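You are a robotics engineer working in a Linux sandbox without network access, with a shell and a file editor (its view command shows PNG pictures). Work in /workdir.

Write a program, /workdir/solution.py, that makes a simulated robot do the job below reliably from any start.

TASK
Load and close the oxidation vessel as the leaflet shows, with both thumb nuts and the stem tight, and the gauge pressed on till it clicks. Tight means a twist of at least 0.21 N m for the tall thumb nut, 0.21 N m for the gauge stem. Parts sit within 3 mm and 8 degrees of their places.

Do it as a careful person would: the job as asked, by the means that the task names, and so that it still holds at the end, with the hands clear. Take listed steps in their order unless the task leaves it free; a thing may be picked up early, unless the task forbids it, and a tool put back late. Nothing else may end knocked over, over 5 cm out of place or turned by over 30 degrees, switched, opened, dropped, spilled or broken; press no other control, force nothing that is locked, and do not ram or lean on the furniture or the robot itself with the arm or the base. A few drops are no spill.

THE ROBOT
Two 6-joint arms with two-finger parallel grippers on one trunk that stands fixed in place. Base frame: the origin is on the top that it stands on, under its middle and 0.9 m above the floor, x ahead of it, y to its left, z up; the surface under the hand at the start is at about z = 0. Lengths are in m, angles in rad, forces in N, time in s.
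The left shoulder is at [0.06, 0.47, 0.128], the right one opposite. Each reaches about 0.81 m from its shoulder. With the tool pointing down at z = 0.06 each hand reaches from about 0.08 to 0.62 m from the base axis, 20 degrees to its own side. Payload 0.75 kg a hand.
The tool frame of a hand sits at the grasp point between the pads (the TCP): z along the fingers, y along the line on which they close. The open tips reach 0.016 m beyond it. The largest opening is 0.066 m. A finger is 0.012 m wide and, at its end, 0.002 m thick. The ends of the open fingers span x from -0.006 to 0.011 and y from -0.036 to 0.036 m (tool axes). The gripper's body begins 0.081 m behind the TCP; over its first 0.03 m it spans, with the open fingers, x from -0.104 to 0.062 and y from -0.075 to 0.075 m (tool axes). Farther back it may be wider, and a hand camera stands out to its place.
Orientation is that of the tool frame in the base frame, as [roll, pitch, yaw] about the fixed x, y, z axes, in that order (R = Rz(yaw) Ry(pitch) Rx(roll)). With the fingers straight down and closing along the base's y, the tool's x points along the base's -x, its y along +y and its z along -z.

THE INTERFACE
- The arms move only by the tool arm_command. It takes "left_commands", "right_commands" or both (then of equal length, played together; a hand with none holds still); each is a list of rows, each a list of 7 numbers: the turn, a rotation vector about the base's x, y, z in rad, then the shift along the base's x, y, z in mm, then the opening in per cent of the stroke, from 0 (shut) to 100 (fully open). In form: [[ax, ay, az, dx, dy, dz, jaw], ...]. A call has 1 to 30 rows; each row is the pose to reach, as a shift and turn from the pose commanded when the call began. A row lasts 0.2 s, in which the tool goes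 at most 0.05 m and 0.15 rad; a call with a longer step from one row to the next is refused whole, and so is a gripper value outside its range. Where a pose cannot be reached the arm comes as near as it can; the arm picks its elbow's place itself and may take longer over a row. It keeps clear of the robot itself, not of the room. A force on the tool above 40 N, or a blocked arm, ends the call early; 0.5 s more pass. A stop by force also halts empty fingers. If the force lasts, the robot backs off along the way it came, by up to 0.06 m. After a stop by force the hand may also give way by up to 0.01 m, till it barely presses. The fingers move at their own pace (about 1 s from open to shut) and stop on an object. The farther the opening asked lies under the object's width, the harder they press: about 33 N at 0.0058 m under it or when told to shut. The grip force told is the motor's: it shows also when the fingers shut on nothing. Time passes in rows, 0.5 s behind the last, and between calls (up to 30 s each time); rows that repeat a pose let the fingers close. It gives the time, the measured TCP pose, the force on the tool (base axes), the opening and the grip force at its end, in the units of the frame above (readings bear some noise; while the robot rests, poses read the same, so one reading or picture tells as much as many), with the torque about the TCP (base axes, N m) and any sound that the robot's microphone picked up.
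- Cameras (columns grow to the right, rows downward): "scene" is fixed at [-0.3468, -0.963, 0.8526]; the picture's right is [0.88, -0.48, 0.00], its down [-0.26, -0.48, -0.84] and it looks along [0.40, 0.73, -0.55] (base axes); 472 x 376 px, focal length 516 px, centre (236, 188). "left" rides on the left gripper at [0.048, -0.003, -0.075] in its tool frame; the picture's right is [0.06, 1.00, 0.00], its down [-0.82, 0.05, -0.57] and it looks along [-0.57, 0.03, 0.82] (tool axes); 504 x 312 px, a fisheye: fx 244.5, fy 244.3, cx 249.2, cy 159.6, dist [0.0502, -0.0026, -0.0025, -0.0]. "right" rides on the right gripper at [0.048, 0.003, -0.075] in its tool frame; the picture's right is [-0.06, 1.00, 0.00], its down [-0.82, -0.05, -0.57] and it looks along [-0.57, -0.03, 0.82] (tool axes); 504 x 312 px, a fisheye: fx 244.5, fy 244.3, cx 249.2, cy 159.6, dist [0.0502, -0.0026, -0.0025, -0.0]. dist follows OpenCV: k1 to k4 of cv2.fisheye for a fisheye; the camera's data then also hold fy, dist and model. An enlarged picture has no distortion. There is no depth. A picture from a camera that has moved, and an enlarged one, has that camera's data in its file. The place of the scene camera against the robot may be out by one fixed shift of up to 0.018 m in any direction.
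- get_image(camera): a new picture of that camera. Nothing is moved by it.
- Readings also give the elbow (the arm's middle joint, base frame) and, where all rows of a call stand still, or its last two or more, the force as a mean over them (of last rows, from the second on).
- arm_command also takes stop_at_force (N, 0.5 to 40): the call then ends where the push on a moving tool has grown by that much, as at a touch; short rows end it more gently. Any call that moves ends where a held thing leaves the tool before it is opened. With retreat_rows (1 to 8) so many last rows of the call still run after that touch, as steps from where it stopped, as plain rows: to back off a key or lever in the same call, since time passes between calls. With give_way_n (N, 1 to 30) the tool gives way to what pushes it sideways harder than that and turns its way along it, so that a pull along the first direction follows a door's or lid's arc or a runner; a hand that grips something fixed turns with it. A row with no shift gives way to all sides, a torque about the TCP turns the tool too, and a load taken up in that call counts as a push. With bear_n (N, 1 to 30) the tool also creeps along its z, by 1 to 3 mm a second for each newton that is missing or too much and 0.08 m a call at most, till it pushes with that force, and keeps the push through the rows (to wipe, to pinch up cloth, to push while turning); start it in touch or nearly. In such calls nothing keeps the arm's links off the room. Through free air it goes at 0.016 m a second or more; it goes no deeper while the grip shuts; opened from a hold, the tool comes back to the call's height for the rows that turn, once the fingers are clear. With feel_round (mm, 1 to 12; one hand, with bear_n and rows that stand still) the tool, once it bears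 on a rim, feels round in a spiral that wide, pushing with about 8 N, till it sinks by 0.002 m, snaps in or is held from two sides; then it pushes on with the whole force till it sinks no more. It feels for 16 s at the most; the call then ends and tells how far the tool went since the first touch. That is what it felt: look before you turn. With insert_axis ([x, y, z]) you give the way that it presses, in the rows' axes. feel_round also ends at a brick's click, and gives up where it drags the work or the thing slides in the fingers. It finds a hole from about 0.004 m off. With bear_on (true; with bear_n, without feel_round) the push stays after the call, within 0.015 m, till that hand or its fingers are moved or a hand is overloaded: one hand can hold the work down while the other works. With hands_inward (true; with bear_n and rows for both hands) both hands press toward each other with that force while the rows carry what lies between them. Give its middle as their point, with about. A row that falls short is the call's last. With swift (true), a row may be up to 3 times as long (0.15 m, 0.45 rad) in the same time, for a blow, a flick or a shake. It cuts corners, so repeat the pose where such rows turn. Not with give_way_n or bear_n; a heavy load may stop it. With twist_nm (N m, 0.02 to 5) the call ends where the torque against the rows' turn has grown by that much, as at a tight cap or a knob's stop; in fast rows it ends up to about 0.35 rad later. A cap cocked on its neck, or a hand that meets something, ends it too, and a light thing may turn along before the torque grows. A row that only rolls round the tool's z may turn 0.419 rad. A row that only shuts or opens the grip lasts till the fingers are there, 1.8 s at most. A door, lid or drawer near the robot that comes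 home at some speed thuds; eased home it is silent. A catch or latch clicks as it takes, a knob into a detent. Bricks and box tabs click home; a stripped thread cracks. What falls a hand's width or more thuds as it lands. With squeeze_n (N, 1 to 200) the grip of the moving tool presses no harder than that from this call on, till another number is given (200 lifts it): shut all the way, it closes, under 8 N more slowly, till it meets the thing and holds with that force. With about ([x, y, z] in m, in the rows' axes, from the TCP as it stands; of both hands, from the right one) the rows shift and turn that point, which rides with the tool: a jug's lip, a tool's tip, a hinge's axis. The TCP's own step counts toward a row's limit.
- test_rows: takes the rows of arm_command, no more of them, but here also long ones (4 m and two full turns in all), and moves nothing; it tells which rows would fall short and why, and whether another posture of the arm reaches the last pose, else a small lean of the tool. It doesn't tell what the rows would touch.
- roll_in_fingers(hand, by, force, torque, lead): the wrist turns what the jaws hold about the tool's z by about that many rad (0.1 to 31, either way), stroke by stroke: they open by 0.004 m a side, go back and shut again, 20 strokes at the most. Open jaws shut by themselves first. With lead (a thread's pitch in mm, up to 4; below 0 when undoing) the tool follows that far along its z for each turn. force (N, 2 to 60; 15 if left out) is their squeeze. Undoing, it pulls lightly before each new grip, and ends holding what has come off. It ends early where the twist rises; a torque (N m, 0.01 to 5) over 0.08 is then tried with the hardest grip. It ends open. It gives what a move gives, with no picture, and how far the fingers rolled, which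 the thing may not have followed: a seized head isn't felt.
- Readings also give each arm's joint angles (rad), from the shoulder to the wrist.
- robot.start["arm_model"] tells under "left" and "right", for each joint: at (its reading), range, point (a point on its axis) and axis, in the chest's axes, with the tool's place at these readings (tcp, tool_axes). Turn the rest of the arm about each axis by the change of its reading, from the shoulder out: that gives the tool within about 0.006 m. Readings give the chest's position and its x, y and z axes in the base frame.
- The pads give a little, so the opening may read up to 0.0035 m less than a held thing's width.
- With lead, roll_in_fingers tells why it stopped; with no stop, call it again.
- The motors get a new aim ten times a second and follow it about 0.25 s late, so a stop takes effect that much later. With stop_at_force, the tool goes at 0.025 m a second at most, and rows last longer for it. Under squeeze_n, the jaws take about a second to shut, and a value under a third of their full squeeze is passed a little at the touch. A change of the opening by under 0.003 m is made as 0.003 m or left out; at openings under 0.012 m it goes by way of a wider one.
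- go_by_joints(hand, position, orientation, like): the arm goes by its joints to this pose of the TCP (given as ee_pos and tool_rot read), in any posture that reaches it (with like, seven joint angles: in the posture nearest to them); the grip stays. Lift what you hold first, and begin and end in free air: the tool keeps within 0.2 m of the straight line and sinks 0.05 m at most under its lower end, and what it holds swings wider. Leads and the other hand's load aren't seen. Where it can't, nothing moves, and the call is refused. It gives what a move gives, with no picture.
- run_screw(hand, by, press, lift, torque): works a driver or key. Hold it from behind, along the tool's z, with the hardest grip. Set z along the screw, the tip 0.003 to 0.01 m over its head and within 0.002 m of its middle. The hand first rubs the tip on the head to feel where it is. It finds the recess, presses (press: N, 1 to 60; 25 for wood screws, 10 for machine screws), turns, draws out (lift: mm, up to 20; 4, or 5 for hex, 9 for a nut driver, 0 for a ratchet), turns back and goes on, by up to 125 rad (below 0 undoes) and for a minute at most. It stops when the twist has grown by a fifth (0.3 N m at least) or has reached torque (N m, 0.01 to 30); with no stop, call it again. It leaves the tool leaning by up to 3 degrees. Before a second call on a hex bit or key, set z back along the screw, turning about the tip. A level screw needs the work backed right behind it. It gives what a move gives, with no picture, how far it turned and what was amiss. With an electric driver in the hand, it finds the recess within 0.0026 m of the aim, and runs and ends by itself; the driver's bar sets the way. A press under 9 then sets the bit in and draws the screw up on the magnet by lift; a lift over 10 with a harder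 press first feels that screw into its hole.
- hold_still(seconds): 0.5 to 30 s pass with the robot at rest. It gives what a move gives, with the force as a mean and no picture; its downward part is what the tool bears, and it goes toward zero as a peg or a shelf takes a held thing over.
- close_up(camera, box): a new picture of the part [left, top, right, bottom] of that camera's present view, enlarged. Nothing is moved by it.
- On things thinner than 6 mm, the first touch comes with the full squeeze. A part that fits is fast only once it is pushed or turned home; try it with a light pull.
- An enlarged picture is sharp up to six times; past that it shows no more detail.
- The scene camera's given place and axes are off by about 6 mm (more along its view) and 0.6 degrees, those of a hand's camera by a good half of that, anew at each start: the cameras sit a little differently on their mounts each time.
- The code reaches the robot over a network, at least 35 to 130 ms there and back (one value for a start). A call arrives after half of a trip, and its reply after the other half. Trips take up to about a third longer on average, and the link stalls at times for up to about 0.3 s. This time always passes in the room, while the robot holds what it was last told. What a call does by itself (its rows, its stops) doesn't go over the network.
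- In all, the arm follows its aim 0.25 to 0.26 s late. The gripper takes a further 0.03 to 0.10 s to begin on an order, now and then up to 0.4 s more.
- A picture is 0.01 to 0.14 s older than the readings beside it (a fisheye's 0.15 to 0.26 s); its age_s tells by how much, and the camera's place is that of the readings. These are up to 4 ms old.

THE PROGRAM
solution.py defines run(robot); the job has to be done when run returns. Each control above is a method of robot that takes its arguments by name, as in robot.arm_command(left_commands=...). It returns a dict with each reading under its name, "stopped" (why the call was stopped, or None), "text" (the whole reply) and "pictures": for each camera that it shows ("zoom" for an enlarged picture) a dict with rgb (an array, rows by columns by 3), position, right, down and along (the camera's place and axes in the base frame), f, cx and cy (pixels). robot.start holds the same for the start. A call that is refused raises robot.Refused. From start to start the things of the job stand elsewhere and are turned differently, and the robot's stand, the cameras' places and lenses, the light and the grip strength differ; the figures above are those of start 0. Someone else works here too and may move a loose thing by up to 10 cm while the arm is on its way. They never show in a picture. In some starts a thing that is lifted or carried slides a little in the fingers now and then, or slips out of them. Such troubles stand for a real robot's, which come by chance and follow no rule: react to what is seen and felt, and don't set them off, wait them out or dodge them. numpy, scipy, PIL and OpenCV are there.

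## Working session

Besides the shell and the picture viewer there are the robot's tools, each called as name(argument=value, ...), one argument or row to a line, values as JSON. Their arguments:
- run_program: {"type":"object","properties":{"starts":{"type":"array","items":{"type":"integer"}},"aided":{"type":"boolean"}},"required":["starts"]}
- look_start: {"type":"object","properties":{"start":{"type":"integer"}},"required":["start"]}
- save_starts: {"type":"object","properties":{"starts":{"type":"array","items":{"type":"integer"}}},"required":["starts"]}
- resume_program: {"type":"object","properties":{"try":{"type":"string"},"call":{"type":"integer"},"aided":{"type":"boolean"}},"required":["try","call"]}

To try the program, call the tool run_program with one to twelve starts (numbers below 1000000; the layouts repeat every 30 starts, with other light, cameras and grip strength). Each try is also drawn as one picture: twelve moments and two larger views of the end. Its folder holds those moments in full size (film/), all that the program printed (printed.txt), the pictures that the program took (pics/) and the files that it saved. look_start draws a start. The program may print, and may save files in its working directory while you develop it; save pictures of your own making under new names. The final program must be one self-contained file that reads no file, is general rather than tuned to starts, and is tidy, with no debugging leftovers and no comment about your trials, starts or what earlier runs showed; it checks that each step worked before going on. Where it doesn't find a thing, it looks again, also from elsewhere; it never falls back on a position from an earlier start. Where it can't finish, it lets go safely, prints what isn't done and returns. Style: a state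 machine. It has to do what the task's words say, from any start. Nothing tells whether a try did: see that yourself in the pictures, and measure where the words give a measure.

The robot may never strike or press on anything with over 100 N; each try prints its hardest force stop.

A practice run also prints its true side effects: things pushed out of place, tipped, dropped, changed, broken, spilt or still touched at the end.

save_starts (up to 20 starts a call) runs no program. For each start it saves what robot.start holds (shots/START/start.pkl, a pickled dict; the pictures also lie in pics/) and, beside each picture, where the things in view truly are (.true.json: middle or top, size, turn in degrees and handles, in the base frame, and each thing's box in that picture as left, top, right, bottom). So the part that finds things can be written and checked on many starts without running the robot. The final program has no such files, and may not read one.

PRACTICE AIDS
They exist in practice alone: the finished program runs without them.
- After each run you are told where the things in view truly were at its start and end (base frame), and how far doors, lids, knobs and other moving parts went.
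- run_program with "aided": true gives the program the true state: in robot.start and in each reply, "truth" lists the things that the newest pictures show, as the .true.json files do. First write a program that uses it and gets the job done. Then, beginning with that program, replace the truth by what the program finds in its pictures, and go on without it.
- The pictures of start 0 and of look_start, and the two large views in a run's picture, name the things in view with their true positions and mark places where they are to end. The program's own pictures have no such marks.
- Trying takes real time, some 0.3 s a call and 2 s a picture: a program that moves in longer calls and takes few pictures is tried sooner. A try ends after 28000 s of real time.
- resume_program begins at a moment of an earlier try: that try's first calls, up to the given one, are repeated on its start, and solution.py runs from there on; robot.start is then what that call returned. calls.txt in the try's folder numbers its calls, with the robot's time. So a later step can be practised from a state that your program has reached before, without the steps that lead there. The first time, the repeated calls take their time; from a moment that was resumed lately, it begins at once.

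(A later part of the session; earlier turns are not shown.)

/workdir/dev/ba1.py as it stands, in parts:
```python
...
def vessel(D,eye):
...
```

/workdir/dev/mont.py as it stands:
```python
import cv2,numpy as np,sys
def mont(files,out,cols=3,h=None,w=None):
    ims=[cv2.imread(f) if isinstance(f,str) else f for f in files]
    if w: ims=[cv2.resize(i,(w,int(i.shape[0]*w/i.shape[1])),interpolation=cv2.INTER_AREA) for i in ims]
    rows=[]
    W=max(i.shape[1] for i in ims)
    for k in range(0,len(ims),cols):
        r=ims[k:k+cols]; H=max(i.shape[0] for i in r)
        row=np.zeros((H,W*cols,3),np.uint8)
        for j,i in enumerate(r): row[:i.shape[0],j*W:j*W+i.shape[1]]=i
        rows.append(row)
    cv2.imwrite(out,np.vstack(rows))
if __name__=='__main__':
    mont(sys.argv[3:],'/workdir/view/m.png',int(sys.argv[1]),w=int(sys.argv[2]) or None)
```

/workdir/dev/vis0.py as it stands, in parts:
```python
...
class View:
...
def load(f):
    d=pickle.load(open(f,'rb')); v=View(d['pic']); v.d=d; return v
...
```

View /workdir/view/m2.png

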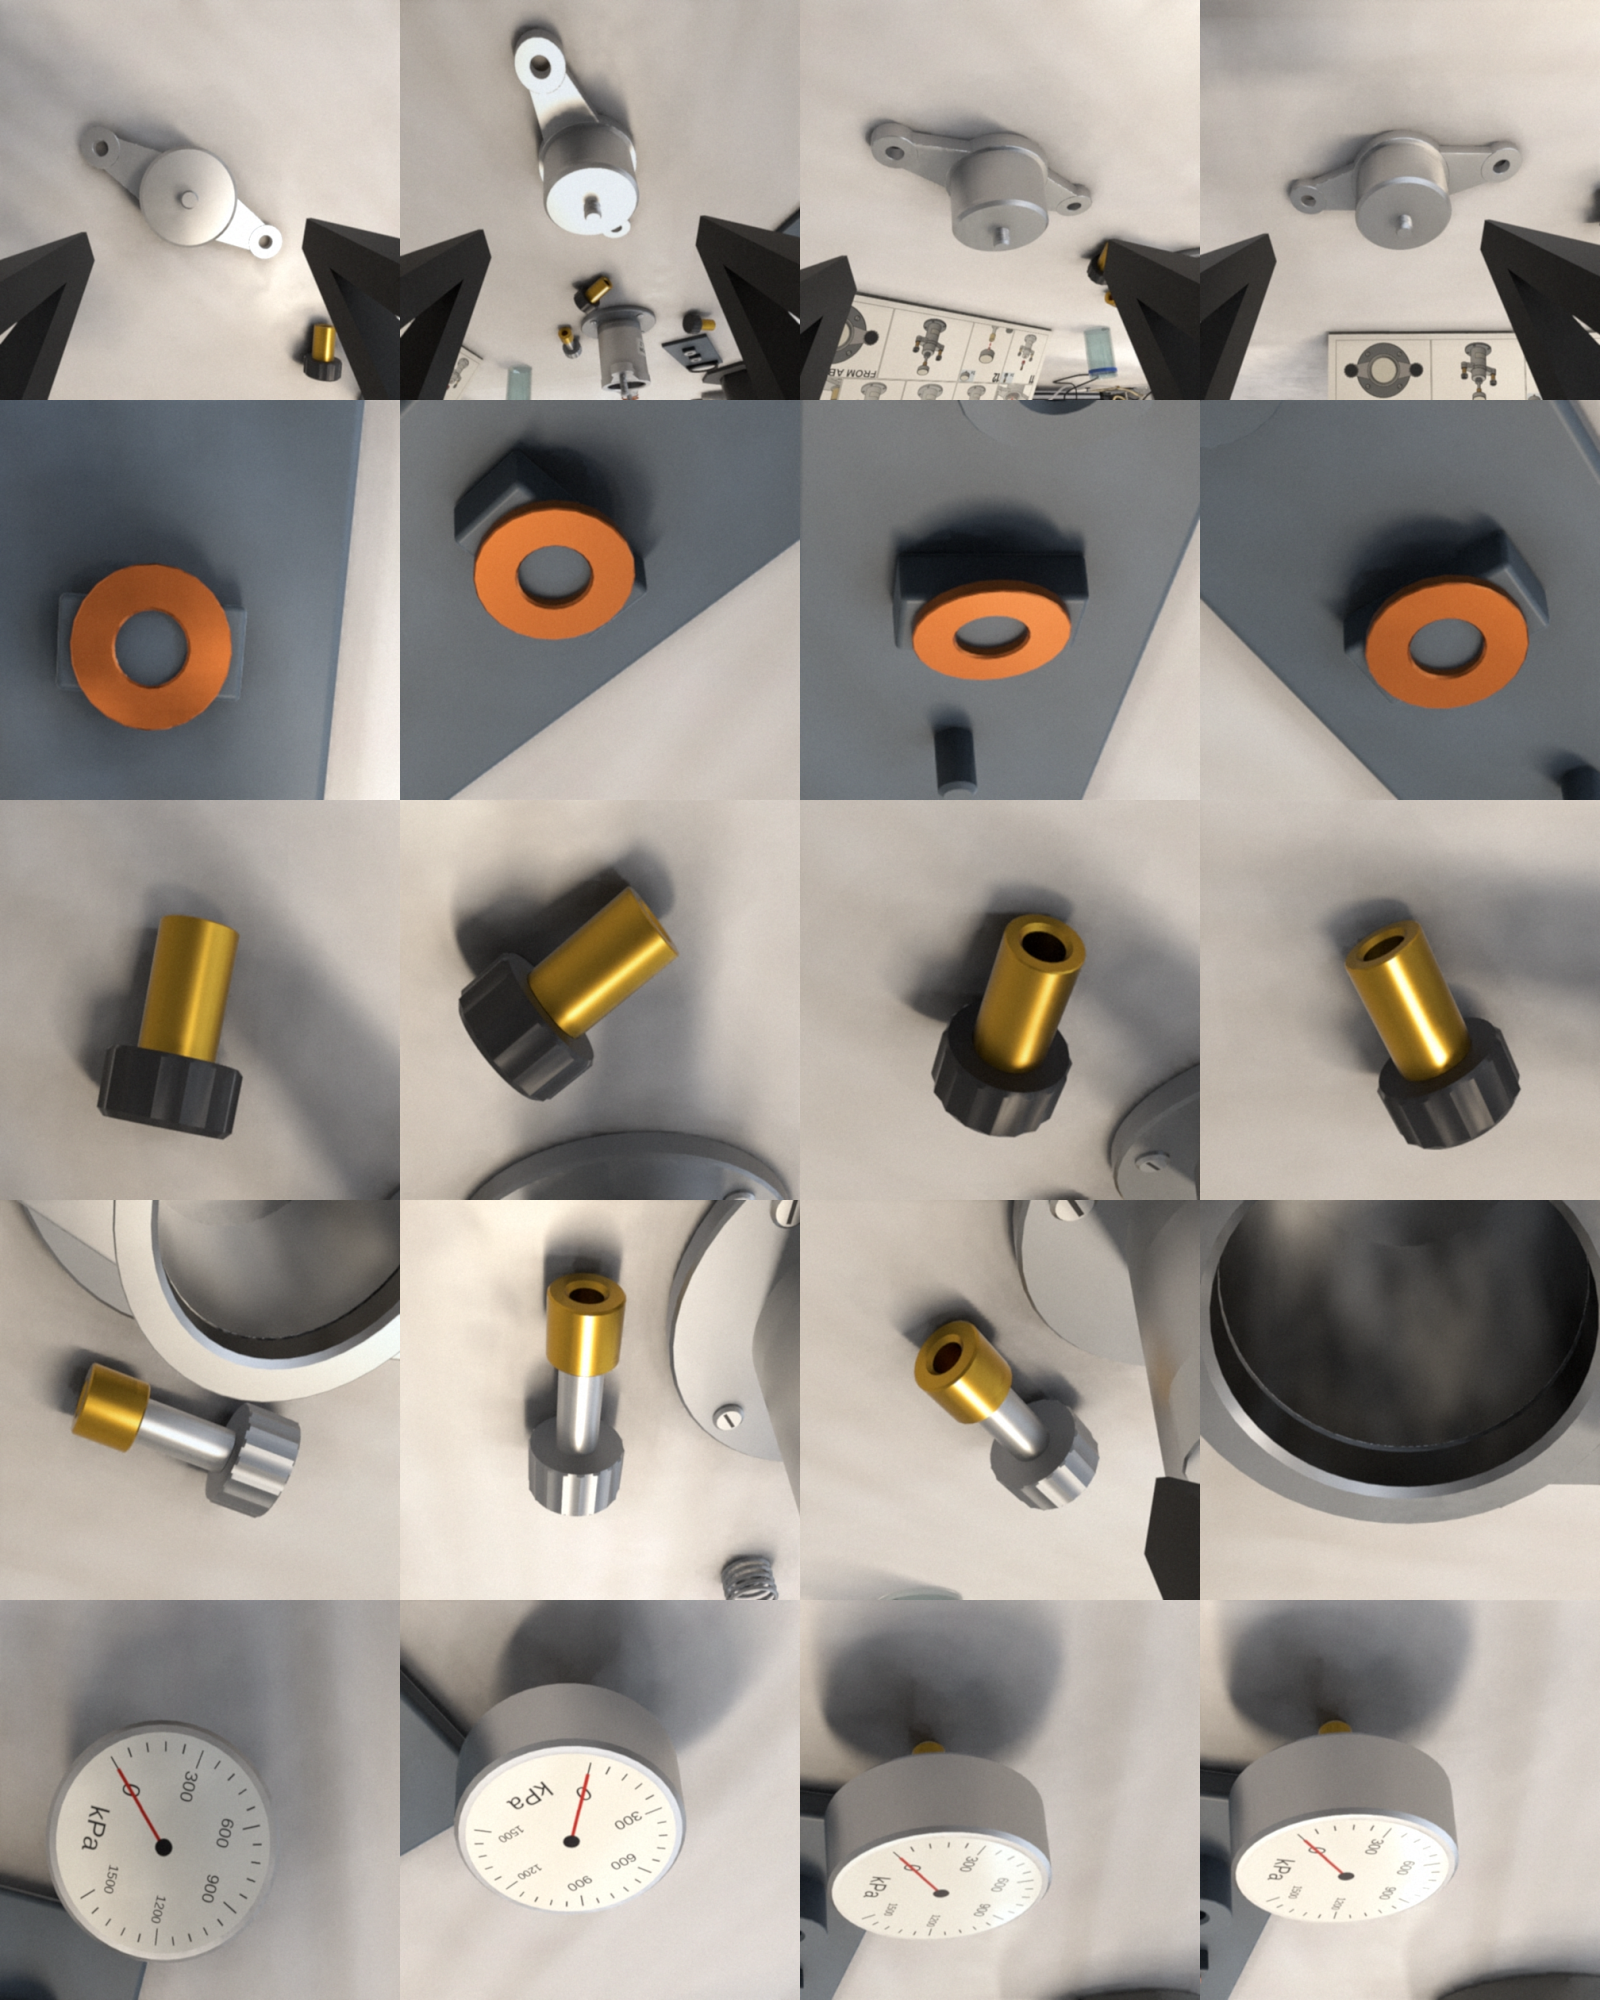

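View /workdir/view/m.png

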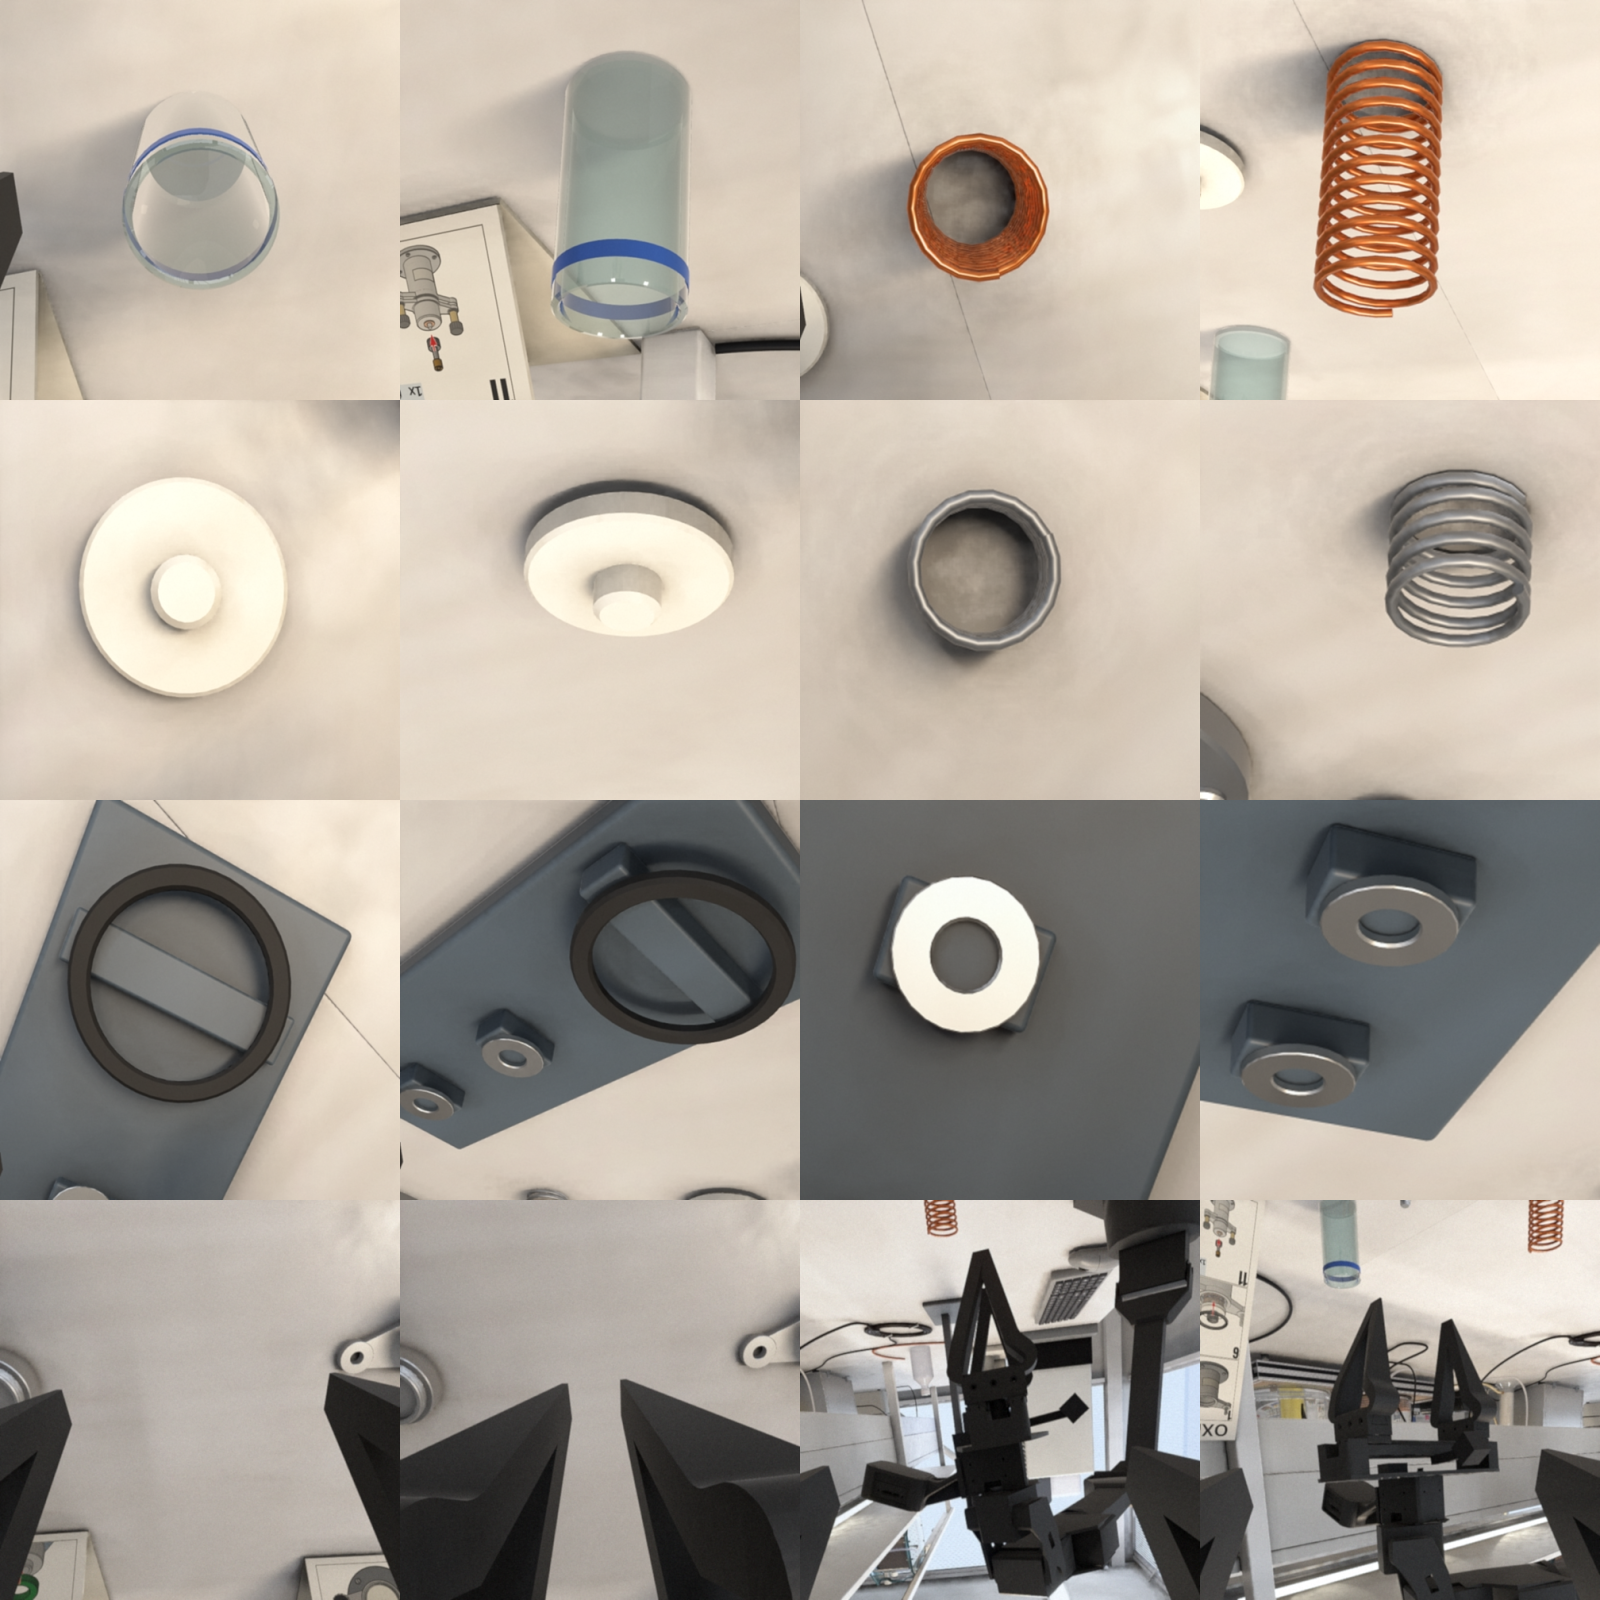

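```bash
cd /workdir
cd dev; python3 - <<'EOF'
exec(open('vis1.py').read())
from mont import mont
rpy=lambda v:Rot.from_euler('xyz',v).as_matrix()
M={'left':[],'right':[]}
for i in range(30):
    s=pickle.load(open(f'/workdir/shots/{i}/start.pkl','rb'))
    for h in M:
        p=s['pictures'][h]; R=rpy(s[h+'_tool_rot']); v=View(p)
        M[h].append(np.r_[R.T@(v.c-s[h+'_ee_pos'])*1000,(v.R@R)[2],(v.R@R)[0],p['f'],p['cx'],p['cy'],s[h+'_grip_width']*1000,s[h+'_ee_pos']])
for h in M: print(h,np.mean(M[h],0),'\n  sd',np.std(M[h],0))
ims=[]
for f in ['right_f100','right_f60','right_f20','right_f0']:
    v=load(f'/workdir/runs/009_start7/{f}.pkl'); print(f,v.d['r']['right_grip_width'],v.f,v.o)
    im=(np.sqrt(v.rgb[:,:,::-1]/255.)*330).clip(0,255).astype(np.uint8)[190:400]
    ims.append(cv2.resize(im,None,fx=1.5,fy=1.5,interpolation=cv2.INTER_CUBIC))
mont(ims,'/workdir/view/m.png',2)
EOF
```

```text
left [ 47.9503  -2.8442 -74.2535  -0.5738   0.0344   0.8183   0.0599   0.9982   0.0001 244.5    249.2    159.6     65.9733   0.3152   0.2048   0.2809] 
  sd [0.3634 0.2966 0.2343 0.001  0.001  0.0007 0.0013 0.0001 0.0009 0.     0.     0.     0.0727 0.0252 0.0866 0.0308]
right [ 47.8967   2.96   -74.2035  -0.5737  -0.0343   0.8183  -0.0599   0.9982  -0.0001 244.5    249.2    159.6     65.9733   0.3137  -0.1313   0.2707] 
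  sd [0.4289 0.1356 0.6289 0.0007 0.0015 0.0005 0.0015 0.0001 0.0011 0.     0.     0.     0.0727 0.0272 0.1255 0.0222]
right_f100 0.066 474.1 [249.1 325.9]
right_f60 0.0401 474.1 [249.1 325.9]
right_f20 0.0129 474.1 [249.1 325.9]
right_f0 0.0 474.1 [249.1 325.9]
```

View /workdir/view/m.png

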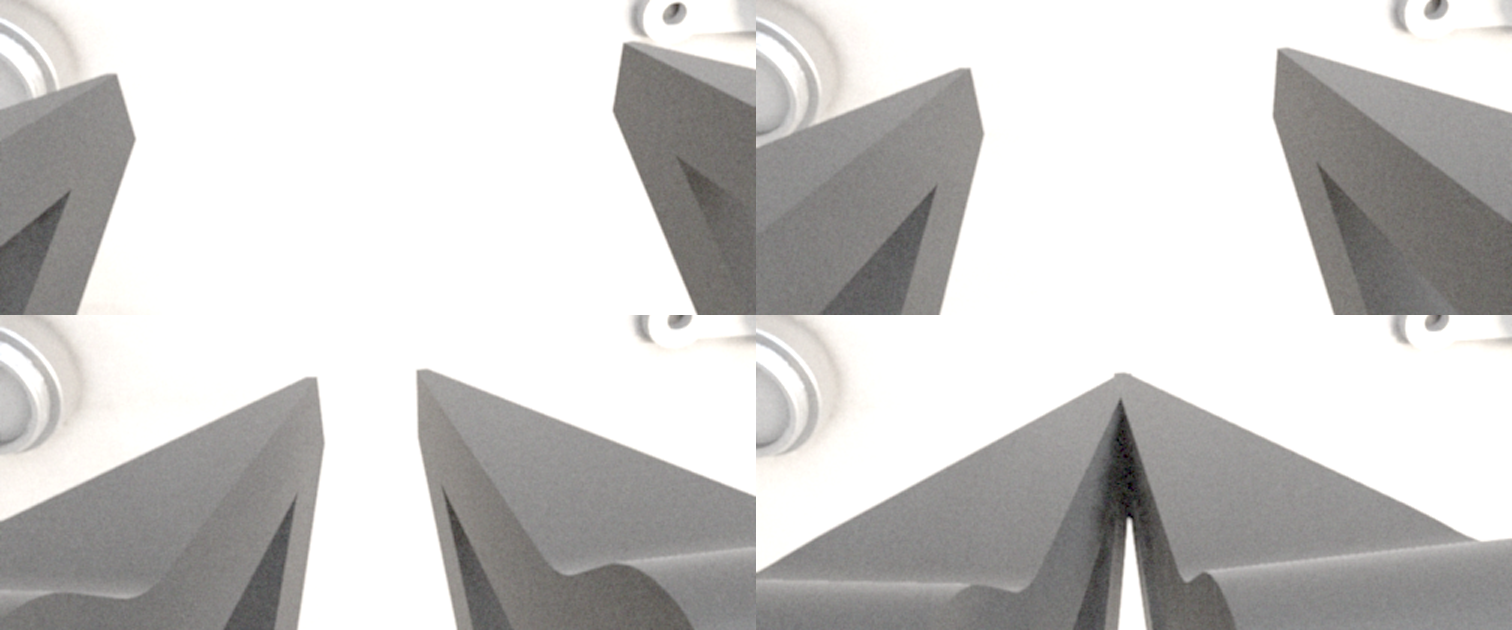

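```bash
cd /workdir
mkdir -p src; cat > src/00_head.py <<'EOF'
"""Loads and closes the oxidation vessel.

The hand cameras find every part by fitting its known shape to the edges in a
picture. The arms are calibrated against the finger tips and the bolted-down
vessel. A state machine then takes the parts one by one, in the leaflet's
order, through find, grasp, place and check.

Lengths are in metres, except in the shape tables, which are in millimetres.
"""
import itertools

import cv2
import numpy as np
from scipy.optimize import least_squares
from scipy.spatial.transform import Rotation

MM = 0.001
UP = np.array([0.0, 0.0, 1.0])


# ---------------------------------------------------------------- geometry

def turn(vector):
    """Rotation matrix of a rotation vector."""
    return cv2.Rodrigues(np.asarray(vector, float))[0]


def turn_vector(matrix):
    return Rotation.from_matrix(matrix).as_rotvec()


def unit(v):
    return v / (np.linalg.norm(v, axis=-1, keepdims=True) + 1e-12)


def wrap(angle, period=2 * np.pi):
    return (angle + period / 2) % period - period / 2


def swing(a, b):
    """Shortest rotation that takes direction a to direction b."""
    axis = np.cross(a, b)
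    return turn(unit(axis) * np.arctan2(np.linalg.norm(axis), a @ b))


class Pose:
    """A place p and an orientation R."""

    def __init__(self, p=(0, 0, 0), R=None):
        self.p = np.array(p, float)
        self.R = np.eye(3) if R is None else np.array(R, float)

    def __matmul__(self, other):
        return Pose(self.at(other.p), self.R @ other.R)

    def at(self, points):
        """Points of this frame, in the outer frame."""
        return np.asarray(points) @ self.R.T + self.p

    def local(self, points):
        """Points of the outer frame, in this frame."""
        return (np.asarray(points) - self.p) @ self.R

    def inverse(self):
        return Pose(-self.p @ self.R, self.R.T)

    def moved(self, shift, spin=(0, 0, 0), about=None):
        """This pose turned about a point (its own by default), then shifted."""
        about = self.p if about is None else about
        S = turn(spin)
        return Pose(about + S @ (self.p - about) + shift, S @ self.R)

    def up(self, height):
        return Pose(self.p + height * UP, self.R)

    @property
    def axis(self):
        return self.R[:, 2]

    @property
    def yaw(self):
        return np.arctan2(self.R[1, 0] - self.R[0, 1], self.R[0, 0] + self.R[1, 1])

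    @property
    def lean(self):
        return np.arccos(np.clip(self.R[2, 2], -1, 1))


def upright(p, yaw=0.0):
    return Pose(p, turn(yaw * UP))


def hand_turn(yaw, tilt=0.0, roll=0.0):
    """Fingers down, camera facing the heading yaw; a positive tilt raises the camera."""
    return turn(yaw * UP) @ np.diag([-1.0, 1.0, -1.0]) @ turn([0, tilt, 0]) @ turn([roll, 0, 0])


EOF
cat > src/10_shape.py <<'EOF'
# ------------------------------------------------------------------ shapes

PLAIN, WARM, BLUE, BLACK = range(4)
WARMTH = np.array([0, 1, -1, 0])
DARKNESS = np.array([0, 0, 0, 1])


def body(colour, *profile, at=(0, 0), edges=True):
    """A solid of revolution: its outline as radius, height, radius, height, ..."""
    return colour, np.reshape(profile, (-1, 2)) * MM, np.array(at) * MM, edges


class Shape:
    """A part made of solids of revolution whose axes run along its z."""

    def __init__(self, *bodies):
        faces, rims, sides = [], [], []
        for colour, outline, (x, y), edges in bodies:
            for (r0, z0), (r1, z1) in zip(outline, outline[1:]):
                faces.append((x, y, r0, z0, r1, z1 + 1e-6 * (z0 == z1), colour))
                if edges and r0 == r1 and z1 - z0 > 3 * MM:
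                    sides.append((x, y, r0, z0, z1))
            rims += [(x, y, r, z) for r, z in outline if edges and r > 0]
        self.faces = np.array(faces)
        self.rims = np.array(sorted(set(rims))).reshape(-1, 4)
        self.sides = np.array(sides).reshape(-1, 5)
        x, y, r0, z0, r1, z1, _ = self.faces.T
        self.height = max(z0.max(), z1.max())
        self.radius = (np.hypot(x, y) + np.maximum(r0, r1)).max()
        self.middle = np.array([0, 0, self.height / 2])
        self.size = np.hypot(self.radius, self.height / 2)

    def edges(self, eye, step):
        """Points on the rims and outlines as seen from eye, and their directions."""
        points, along = [], []
        for x, y, r, z in self.rims:
            count = max(10, int(2 * np.pi * r / step))
            a = 2 * np.pi * (np.arange(count) + 0.5) / count
            points.append(np.c_[x + r * np.cos(a), y + r * np.sin(a), np.full(count, z)])
            along.append(np.c_[-np.sin(a), np.cos(a), np.zeros(count)])
        for x, y, r, z0, z1 in self.sides:
            away = np.hypot(eye[0] - x, eye[1] - y)
            if away > 1.05 * r:
                count = max(3, int((z1 - z0) / step))
                z = z0 + (z1 - z0) * (np.arange(count) + 0.5) / count
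                for side in (1, -1):
                    a = np.arctan2(eye[1] - y, eye[0] - x) + side * np.arccos(r / away)
                    points.append(np.c_[np.full(count, x + r * np.cos(a)),
                                        np.full(count, y + r * np.sin(a)), z])
                    along.append(np.tile(UP, (count, 1)))
        return np.vstack(points), np.vstack(along)

    def cast(self, eye, rays):
        """How far each ray from eye runs till it meets the part, and the colour there."""
        x, y, r0, z0, r1, z1, colour = self.faces.T
        slope = (r1 - r0) / (z1 - z0)
        dx, dy, dz = rays.T[:, :, None]
        ex, ey, er, dr = eye[0] - x, eye[1] - y, r0 + slope * (eye[2] - z0), slope * dz
        a = dx * dx + dy * dy - dr * dr
        b = ex * dx + ey * dy - er * dr
        square = (er * dx - ex * dr) ** 2 + (er * dy - ey * dr) ** 2 - (ex * dy - ey * dx) ** 2
        root = np.sqrt(np.maximum(square, 0))
        depth = np.full(a.shape, np.inf)
        for t in ((-b - root) / a, (-b + root) / a):
            share = (eye[2] + t * dz - z0) / (z1 - z0)
            depth = np.where((square > 0) & (t > 0) & (share >= 0) & (share <= 1) & (t < depth), t, depth)
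        nearest = depth.min(1)
        return nearest, np.where(np.isfinite(nearest), colour[depth.argmin(1)], PLAIN).astype(int)


EOF
cat > src/20_vision.py <<'EOF'
# ------------------------------------------------------------------ vision

class View:
    """An undistorted picture, the camera's pose, and where the fingers hide it."""

    def __init__(self, picture, camera, fingers=()):
        self.rgb, self.camera, self.f = picture["rgb"], camera, picture["f"]
        self.centre = np.array([picture["cx"], picture["cy"]]) - 0.5
        rgb = cv2.GaussianBlur(self.rgb.astype(np.float32), (0, 0), 0.8)
        tone = np.sqrt(rgb * 255 + 400)
        warmth = 200 * (rgb[..., 0] - rgb[..., 2]) / (rgb[..., 0] + rgb[..., 2] + 40)
        self.layers = np.dstack([tone, warmth])
        self.free = np.zeros(rgb.shape[:2], np.uint8)
        self.free[4:-4, 4:-4] = 1
        for corners in fingers:
            hull = cv2.convexHull(np.round(self.pixel(corners)).astype(np.int32))
            cv2.fillConvexPoly(self.free, hull, 0)
        self.free = cv2.erode(self.free, np.ones((7, 7), np.uint8))
        self.slopes = {}

    def pixel(self, points):
        v = self.camera.local(points)
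        return self.centre + self.f * v[..., :2] / np.maximum(v[..., 2:], 0.005)

    def ray(self, pixels):
        a = (np.asarray(pixels, float) - self.centre) / self.f
        return unit(np.concatenate([a, np.ones(a.shape[:-1] + (1,))], -1) @ self.camera.R.T)

    def on_level(self, pixels, height):
        ray = self.ray(pixels)
        return self.camera.p + ray * (height - self.camera.p[2]) / ray[..., 2:]

    def sees(self, pixels):
        i = np.clip(np.round(pixels), 0, np.array(self.free.shape[::-1]) - 1).astype(int)
        return self.free[i[..., 1], i[..., 0]] > 0

    def sample(self, pixels):
        grid = np.asarray(pixels, np.float32)
        return cv2.remap(self.layers, grid[..., 0], grid[..., 1], cv2.INTER_LINEAR,
                         borderMode=cv2.BORDER_REPLICATE)

    def edge_maps(self, shrink):
        if shrink not in self.slopes:
            small = cv2.resize(self.layers, None, fx=1 / shrink, fy=1 / shrink, interpolation=cv2.INTER_AREA)
            free = cv2.resize(self.free, small.shape[1::-1], interpolation=cv2.INTER_NEAREST)
            self.slopes[shrink] = cv2.GaussianBlur(edge_maps(small) * free[..., None], (0, 0), 1.0)
        return self.slopes[shrink]


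def edge_maps(layers):
    """Six maps: edge direction (as a double angle), rise of warmth, rise of brightness."""
    gx, gy = (cv2.Sobel(layers, cv2.CV_32F, *order) / 8 for order in ((1, 0), (0, 1)))
    xx, xy, yy = ((a[..., :3] * b[..., :3]).mean(2) for a, b in ((gx, gx), (gx, gy), (gy, gy)))
    plain = 1 / (xx + yy + 3.0 ** 2)
    warm = 1 / np.sqrt(gx[..., 3] ** 2 + gy[..., 3] ** 2 + 8.0 ** 2)
    lx, ly = gx[..., :3].mean(2), gy[..., :3].mean(2)
    light = 1 / np.sqrt(lx ** 2 + ly ** 2 + 10.0 ** 2)
    return np.dstack([(xx - yy) * plain, 2 * xy * plain, gx[..., 3] * warm, gy[..., 3] * warm,
                      lx * light, ly * light])


class Outline:
    """The edges that a shape should show in a view, with the colour step across each."""

    def __init__(self, view, shape, pose, others=(), spacing=4.0):
        eye = view.camera.p
        grain = np.linalg.norm(pose.at(shape.middle) - eye) / view.f
        local, along = shape.edges(pose.local(eye), spacing * grain)
        points = pose.at(local)
        pixels = view.pixel(points)
        along = unit(view.pixel(pose.at(local + 1e-4 * along)) - pixels)
        normal = np.c_[along[:, 1], -along[:, 0]]
        keep = view.sees(pixels)
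        local, points, pixels, normal = local[keep], points[keep], pixels[keep], normal[keep]
        rays = view.ray(np.vstack([pixels + 0.8 * normal, pixels - 0.8 * normal]))
        depth, colour = shape.cast(pose.local(eye), rays @ pose.R)
        for other, place in others:
            nearer, its = other.cast(place.local(eye), rays @ place.R)
            depth, colour = np.minimum(depth, nearer), np.where(nearer < depth, its, colour)
        depth, colour = depth.reshape(2, -1), colour.reshape(2, -1)
        keep = depth.max(0) > np.linalg.norm(points - eye, axis=1) - 0.4 * MM - 1.5 * grain
        self.local, self.pixels, self.normal = local[keep], pixels[keep], normal[keep]
        self.warm = np.sign(WARMTH[colour[0]] - WARMTH[colour[1]])[keep]
        self.light = (DARKNESS[colour[1]] - DARKNESS[colour[0]])[keep] * (self.warm == 0)
        self.weight = np.where((self.warm != 0) | (self.light != 0), 2.0, 1.0)

    def weights(self):
        """What each point wants to see in the six edge maps."""
        nx, ny = self.normal.T
        return np.c_[nx * nx - ny * ny, 2 * nx * ny, 2 * self.warm[:, None] * self.normal,
                     1.5 * self.light[:, None] * self.normal].astype(np.float32)

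    def best_shift(self, view, reach):
        """The shift in the picture, of up to reach pixels, that lays most points on edges."""
        shrink = 2 if reach < 70 else 3
        w = int(reach / shrink) + 1
        maps = cv2.copyMakeBorder(view.edge_maps(shrink), w, w + 1, w, w + 1, cv2.BORDER_CONSTANT)
        skip = 1 + len(self.pixels) // 160
        total = np.zeros((2 * w + 1, 2 * w + 1), np.float32)
        for (x, y), wants in zip(((self.pixels[::skip] + 0.5) / shrink).astype(int), self.weights()[::skip]):
            total += maps[y:y + 2 * w + 1, x:x + 2 * w + 1] @ wants
        y, x = np.unravel_index(total.argmax(), total.shape)
        return (np.array([x, y]) - w) * shrink, total.max() / self.weight[::skip].sum()


def nearest_edges(view, pixels, normal, warm, light, reach):
    """For each point, how far along its normal the likeliest edge lies, and how clear it is."""
    steps = np.arange(-reach - 1, reach + 1.01, 0.5)
    line = pixels[:, None] + normal[:, None] * steps[:, None]
    aside = 1.3 * np.c_[-normal[:, 1], normal[:, 0]][:, None]
    values = sum(view.sample(line + k * aside) for k in (-1, 0, 1)) / 3
    rise, steps = values[:, 2:] - values[:, :-2], steps[1:-1]
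    plain = np.linalg.norm(rise[..., :3], axis=2) / np.sqrt(3)
    signed = np.maximum(0.7 * warm[:, None] * rise[..., 3] + 0.6 * light[:, None] * rise[..., :3].mean(2), 0)
    strength = np.where(((warm != 0) | (light != 0))[:, None], signed + 0.1 * plain, plain)
    peak = np.zeros_like(strength)
    inner = strength[:, 1:-1]
    peak[:, 1:-1] = inner * ((inner >= strength[:, :-2]) & (inner > strength[:, 2:]))
    best = (peak / (peak + 8) * np.exp(-0.5 * (steps / (0.6 * reach)) ** 2)).argmax(1).clip(1, len(steps) - 2)
    rows = np.arange(len(pixels))
    a, b, c = (strength[rows, best + k] for k in (-1, 0, 1))
    offset = steps[best] + 0.5 * np.clip(0.5 * (a - c) / (a - 2 * b + c - 1e-9), -1, 1)
    return offset, np.clip((peak[rows, best] - 1.2) / 4, 0, 1)


class Fit:
    """A shape's pose in a view. quality is the share of its edges that were found."""

    def __init__(self, pose, quality=0.0, count=0, cost=0.0):
        self.pose, self.quality, self.count, self.cost = pose, quality, count, cost


def refine(view, shape, pose, guess, stiffness, others, reaches):
    """Moves a pose onto the nearest edges; stiffness ties it to the guess."""
    pivot = guess.at(shape.middle)
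    for reach in reaches:
        seen = Outline(view, shape, pose, others)
        if len(seen.pixels) < 12:
            return Fit(guess)
        offset, clear = nearest_edges(view, seen.pixels, seen.normal, seen.warm, seen.light, reach)
        target = seen.pixels + seen.normal * offset[:, None]
        for _ in range(3):
            points, middle = pose.at(seen.local), pose.at(shape.middle)
            v = view.camera.local(points)
            miss = ((view.pixel(points) - target) * seen.normal).sum(1)
            pull = np.c_[seen.normal, -(seen.normal * v[:, :2]).sum(1) / v[:, 2]] * (view.f / v[:, 2:])
            pull = pull @ view.camera.R.T
            J = np.c_[pull, np.cross(points - middle, pull)]
            w = 0.15 * clear * seen.weight / (1 + (miss / max(0.5, reach / 4)) ** 2)
            off = np.r_[middle - pivot, turn_vector(pose.R @ guess.R.T)]
            step = -np.linalg.solve(J.T @ (J * w[:, None]) + stiffness, J.T @ (w * miss) + stiffness @ off)
            pose = pose.moved(step[:3], step[3:], middle)
    found = clear * np.exp(-0.5 * (miss / (0.6 + view.f / 3000)) ** 2)
    return Fit(pose, found @ seen.weight / seen.weight.sum(), len(found), off @ stiffness @ off)


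def spread(shift, spin, axes=np.eye(3)):
    """Stiffness of a guess that is good to so many metres and radians along the given axes."""
    out = np.zeros((6, 6))
    out[:3, :3] = axes @ np.diag(np.broadcast_to(shift, 3) ** -2.0) @ axes.T
    out[3:, 3:] = axes @ np.diag(np.broadcast_to(spin, 3) ** -2.0) @ axes.T
    return out


def fit(view, shape, guesses, stiffness, others=(), tries=4):
    """The pose near one of the guesses at which the shape best matches the view."""
    starts = []
    loose = np.linalg.inv(stiffness)[:3, :3]
    for guess in guesses:
        sight = guess.at(shape.middle) - view.camera.p
        distance, way = np.linalg.norm(sight), unit(sight)
        across = np.eye(3) - np.outer(way, way)
        reach = 2.5 * np.sqrt(np.linalg.eigvalsh(across @ loose @ across)[-1]) * view.f / distance
        deep = 1 / np.sqrt(way @ stiffness[:3, :3] @ way)
        notch = 2.5 * distance ** 2 / (view.f * shape.size)
        notches = min(4, int(2.2 * deep / notch))
        for k in range(-notches, notches + 1):
            pose = guess.moved(way * k * max(notch, 0.5 * deep))
            seen = Outline(view, shape, pose, others, 6.0)
            if len(seen.pixels) >= 10:
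                shift, score = seen.best_shift(view, np.clip(reach, 4, 150))
                middle = pose.at(shape.middle)
                ray = view.ray(view.pixel(middle) + shift)
                length = (ray @ stiffness[:3, :3] @ (middle - view.camera.p)) / (ray @ stiffness[:3, :3] @ ray)
                starts.append((score, pose.moved(view.camera.p + ray * length - middle), guess))
    starts.sort(key=lambda s: -s[0])
    fits = [refine(view, shape, pose, guess, stiffness, others, (6, 4, 3, 2, 2))
            for _, pose, guess in starts[:tries]]
    return max(fits, key=lambda f: f.quality - 0.002 * f.cost, default=Fit(guesses[0]))


EOF
cat > dev/lib.py <<'EOF'
import pickle,glob,sys,os,json,time
for _f in sorted(glob.glob('/workdir/src/*.py')): exec(compile(open(_f).read(),_f,'exec'))
sys.path.insert(0,'/workdir/dev')
from mont import mont
np.set_printoptions(precision=4,suppress=True,linewidth=200)
def rpy(v): return Rotation.from_euler('xyz',v).as_matrix()
def rawcam(p): return Pose(p['position'],Rotation.from_matrix(np.array([p['right'],p['down'],p['along']]).T).as_matrix())
def overlay(v,items,sc=1,gamma=1.0,crop=False):
    im=(255*(v.rgb[:,:,::-1]/255.)**gamma).astype(np.uint8)
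    im=cv2.resize(im,None,fx=sc,fy=sc,interpolation=cv2.INTER_CUBIC); U=[]
    for k,it in enumerate(items):
        o=Outline(v,*it,spacing=4/sc**.5); U.append(o.pixels)
        for p,w,l in zip(o.pixels,o.warm,o.light):
            x,y=np.round((p+.5)*sc-.5).astype(int)
            cv2.rectangle(im,(x,y),(x,y),(255,0,255) if w else (255,255,0) if l else [(0,230,0),(0,0,255)][k%2],-1)
    if crop and len(np.vstack(U)):
        U=np.vstack(U)*sc; a=np.maximum(U.min(0)-20,0).astype(int); b=(U.max(0)+20).astype(int); im=im[a[1]:b[1],a[0]:b[0]]
    return im
EOF
cat > dev/fing.py <<'EOF'
exec(open('/workdir/dev/lib.py').read())
# finger lines in the tool frame (mm): A,B tip corners; C on the inner -x edge; O outer tip corner, D on the outer silhouette
def lines(x,gap):
    A,B,C,O,D=x.reshape(5,3)*MM; P=[];T=[]
    for s in(1,-1):
        for a,b,n,lo,hi in((A,B,8,.15,.85),(B,C,14,.06,.7),(O,D,14,.06,.6)):
            t=np.linspace(lo,hi,n)[:,None]; p=a+(b-a)*t; p=(p+[0,gap/2,0])*[1,s,1]
            P.append(p); T.append(np.tile((b-a)*[1,s,1]*s*(-1 if a is O else 1),(n,1)))
    return np.vstack(P),np.vstack(T)
x=np.array([10.3,0,12.2, .4,0,12.6, -8,1.5,-20, 10.3,1.2,12.2, 18,14,-20.])
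V=[]
for st in(7,3):
  for h in('right','left'):
    for j in(100,60,20):
        d=pickle.load(open(f'/workdir/runs/009_start{st}/{h}_f{j}.pkl','rb')); s=1 if h=='left' else -1
        cam=Pose([.0479,-.0029*s,-.0742],Rotation.from_matrix(np.array([[.0599*s,.9982,0],[-.8168,.049*s,-.5748],[-.5738,.0344*s,.8183]]).T).as_matrix())
        V.append((len(V)//3,View(d['pic'],cam),d['r'][h+'_grip_width']))
sh=np.zeros((4,3)); free=[0,1,2,3,4,5,6,7,10,12,13]
def build(z):
    y=x.copy(); y[free]=z[:len(free)]; y[9]=y[0]; y[11]=y[2]; return y,np.vstack([np.zeros(3),z[len(free):].reshape(-1,3)])
z=np.r_[x[free],np.zeros(9)]
for W in(40,30,20,12,6,3,2,2):
    y,sh=build(z); C=[]
    for k,v,g in V:
        P,T=lines(y,g); P=P-sh[k]*MM; u=v.pixel(P); t=unit(v.pixel(P+T*.01)-u); n=np.c_[t[:,1],-t[:,0]]
        o,c=nearest_edges(v,u,n,np.zeros(len(u)),np.ones(len(u)),W); C.append((u+n*o[:,None],n,c*v.sees(u)))
    def f(z):
        y,sh=build(z); return np.concatenate([((v.pixel(lines(y,g)[0]-sh[k]*MM)-m)*n).sum(1)*c for (k,v,g),(m,n,c) in zip(V,C)])
    r=least_squares(f,z,loss='cauchy',f_scale=W/4); z=r.x; print(W,np.median(abs(r.fun)).round(2),np.mean([c[2].mean() for c in C]).round(2))
y,sh=build(z); print(y.reshape(5,3),sh)
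# mean over the start pictures
out={'left':[],'right':[]}
for i in range(30):
    S=pickle.load(open(f'/workdir/shots/{i}/start.pkl','rb'))
    for h in out:
        p=S['pictures'][h]; K=np.array([[p['f'],0,p['cx']-.5],[0,p['fy'],p['cy']-.5],[0,0,1]]); K2=np.array([[474,0,249.5],[0,474,325.5],[0,0,1.]])
        m=cv2.fisheye.initUndistortRectifyMap(K,np.array(p['dist']),np.eye(3),K2,(504,504),cv2.CV_32FC1)
        v=View(dict(rgb=cv2.remap(p['rgb'],*m,cv2.INTER_CUBIC),f=474,cx=250,cy=326),V[0 if h=='right' else 3][1].camera); s=np.zeros(3)
        P,T=lines(y,S[h+'_grip_width'])
        for W in(40,25,12,6,3,3):
            u=v.pixel(P-s*MM); t=unit(v.pixel(P-s*MM+T*.01)-u); n=np.c_[t[:,1],-t[:,0]]
            o,c=nearest_edges(v,u,n,np.zeros(len(u)),np.ones(len(u)),W); mm=u+n*o[:,None]; c=c*v.sees(u)
            r=least_squares(lambda s:((v.pixel(P-s*MM)-mm)*n).sum(1)*c,s,loss='cauchy',f_scale=W/4); s=r.x
        out[h].append(np.r_[s,np.median(abs(r.fun))])
for h in out: print(h,np.mean(out[h],0),np.std(out[h],0),np.abs(out[h]).max(0),[out[h][k] for k in(0,1,7)])
EOF
python3 dev/fing.py
```

```text
40 0.96 0.58
30 0.59 0.58
20 0.43 0.54
12 0.25 0.48
6 0.1 0.39
3 0.05 0.35
2 0.04 0.33
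2 0.04 0.33
[[  10.7539   -0.0806   11.0403]
 [   0.5316   -0.0551   11.236 ]
 [-118.1598   53.5385  -20.    ]
 [  10.7539    1.7903   11.0403]
 [  16.9763   15.4493  -20.    ]] [[ 0.      0.      0.    ]
 [ 4.225   0.4856 -6.1339]
 [ 1.6931  2.4854 -5.2782]
 [ 2.3056  1.2433 -0.1492]]
left [ 1.7975 -0.1147 -5.051   0.0518] [3.2745 2.1229 4.4266 0.0744] [ 7.5422  4.4304 16.7537  0.3245] [array([-0.9319,  0.6467, -1.7504,  0.0622]), array([ 3.7447,  3.7545, -8.0899,  0.166 ]), array([ 4.0702,  0.5715, -5.5803,  0.0263])]
right [ 1.8446 -0.1188 -6.1915  0.0238] [3.1222 1.8925 5.5016 0.0322] [ 8.0928  3.7932 22.7705  0.1205] [array([ 0.5758,  2.5507, -8.4004,  0.0329]), array([ 1.2751,  2.681 , -2.0501,  0.    ]), array([ -0.061 ,  -1.4837, -14.2681,   0.    ])]
```

```bash
cd /workdir; python3 - <<'EOF'
s=open('dev/fing.py').read()
s=s.replace("n=np.c_[t[:,1],-t[:,0]]","n=outw(u,np.c_[t[:,1],-t[:,0]])")
s=s.replace("x=np.array([10.3","""def outw(u,n):
    c=np.repeat(u.reshape(2,-1,2).mean(1),len(u)//2,0); return n*np.sign(((u-c)*n).sum(1))[:,None]
x=np.array([10.3""")
s=s.replace("-8,1.5,-20, 10.3,1.2,12.2, 18,14,-20.","-8,1.5,-20, 10.3,1.2,12.2, 18,12,-20.").replace("(O,D,14,.06,.6)","(O,D,14,.06,.45)")
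s=s.replace("# mean over","""ims=[]
for k,v,g in V[::2]:
    im=v.rgb[:,:,::-1].copy()
    for p in v.pixel(lines(y,g)[0]-sh[k]*MM): cv2.circle(im,tuple(np.round(p).astype(int).tolist()),1,(0,255,0),-1)
    ims.append(im[150:])
mont(ims,'/workdir/view/m.png',3)
# mean over""")
open('dev/fing.py','w').write(s)
EOF
python3 dev/fing.py
```

```text
40 0.39 0.99
30 0.28 0.99
20 0.28 0.99
12 0.27 0.99
6 0.27 0.99
3 0.25 0.99
2 0.22 0.95
2 0.21 0.94
[[ 10.5968  -0.0371  11.2528]
 [  0.8801  -0.0744  11.2514]
 [-10.3586   3.0453 -20.    ]
 [ 10.5968   2.0634  11.2528]
 [ 16.9981  15.3205 -20.    ]] [[ 0.      0.      0.    ]
 [ 4.2063  0.4437 -6.109 ]
 [ 1.7038  2.4982 -5.2376]
 [ 2.2705  1.1789 -0.0149]]
left [ 2.0887  0.564  -4.093   0.2887] [3.0726 1.9225 3.4622 0.0612] [ 7.6148  4.4955 11.2432  0.3955] [array([-0.6241,  1.0694, -2.8764,  0.2484]), array([ 2.958 ,  4.4955, -6.1792,  0.3057]), array([ 3.9988,  0.4966, -5.3979,  0.2799])]
right [ 1.9434 -0.3281 -4.3284  0.2861] [2.9639 2.1568 2.8153 0.076 ] [8.12   4.8814 9.9049 0.5007] [array([-2.2144,  4.4814, -1.584 ,  0.202 ]), array([ 2.1924,  2.7075, -1.8284,  0.2058]), array([ 0.0402,  0.3177, -0.43  ,  0.4208])]
```

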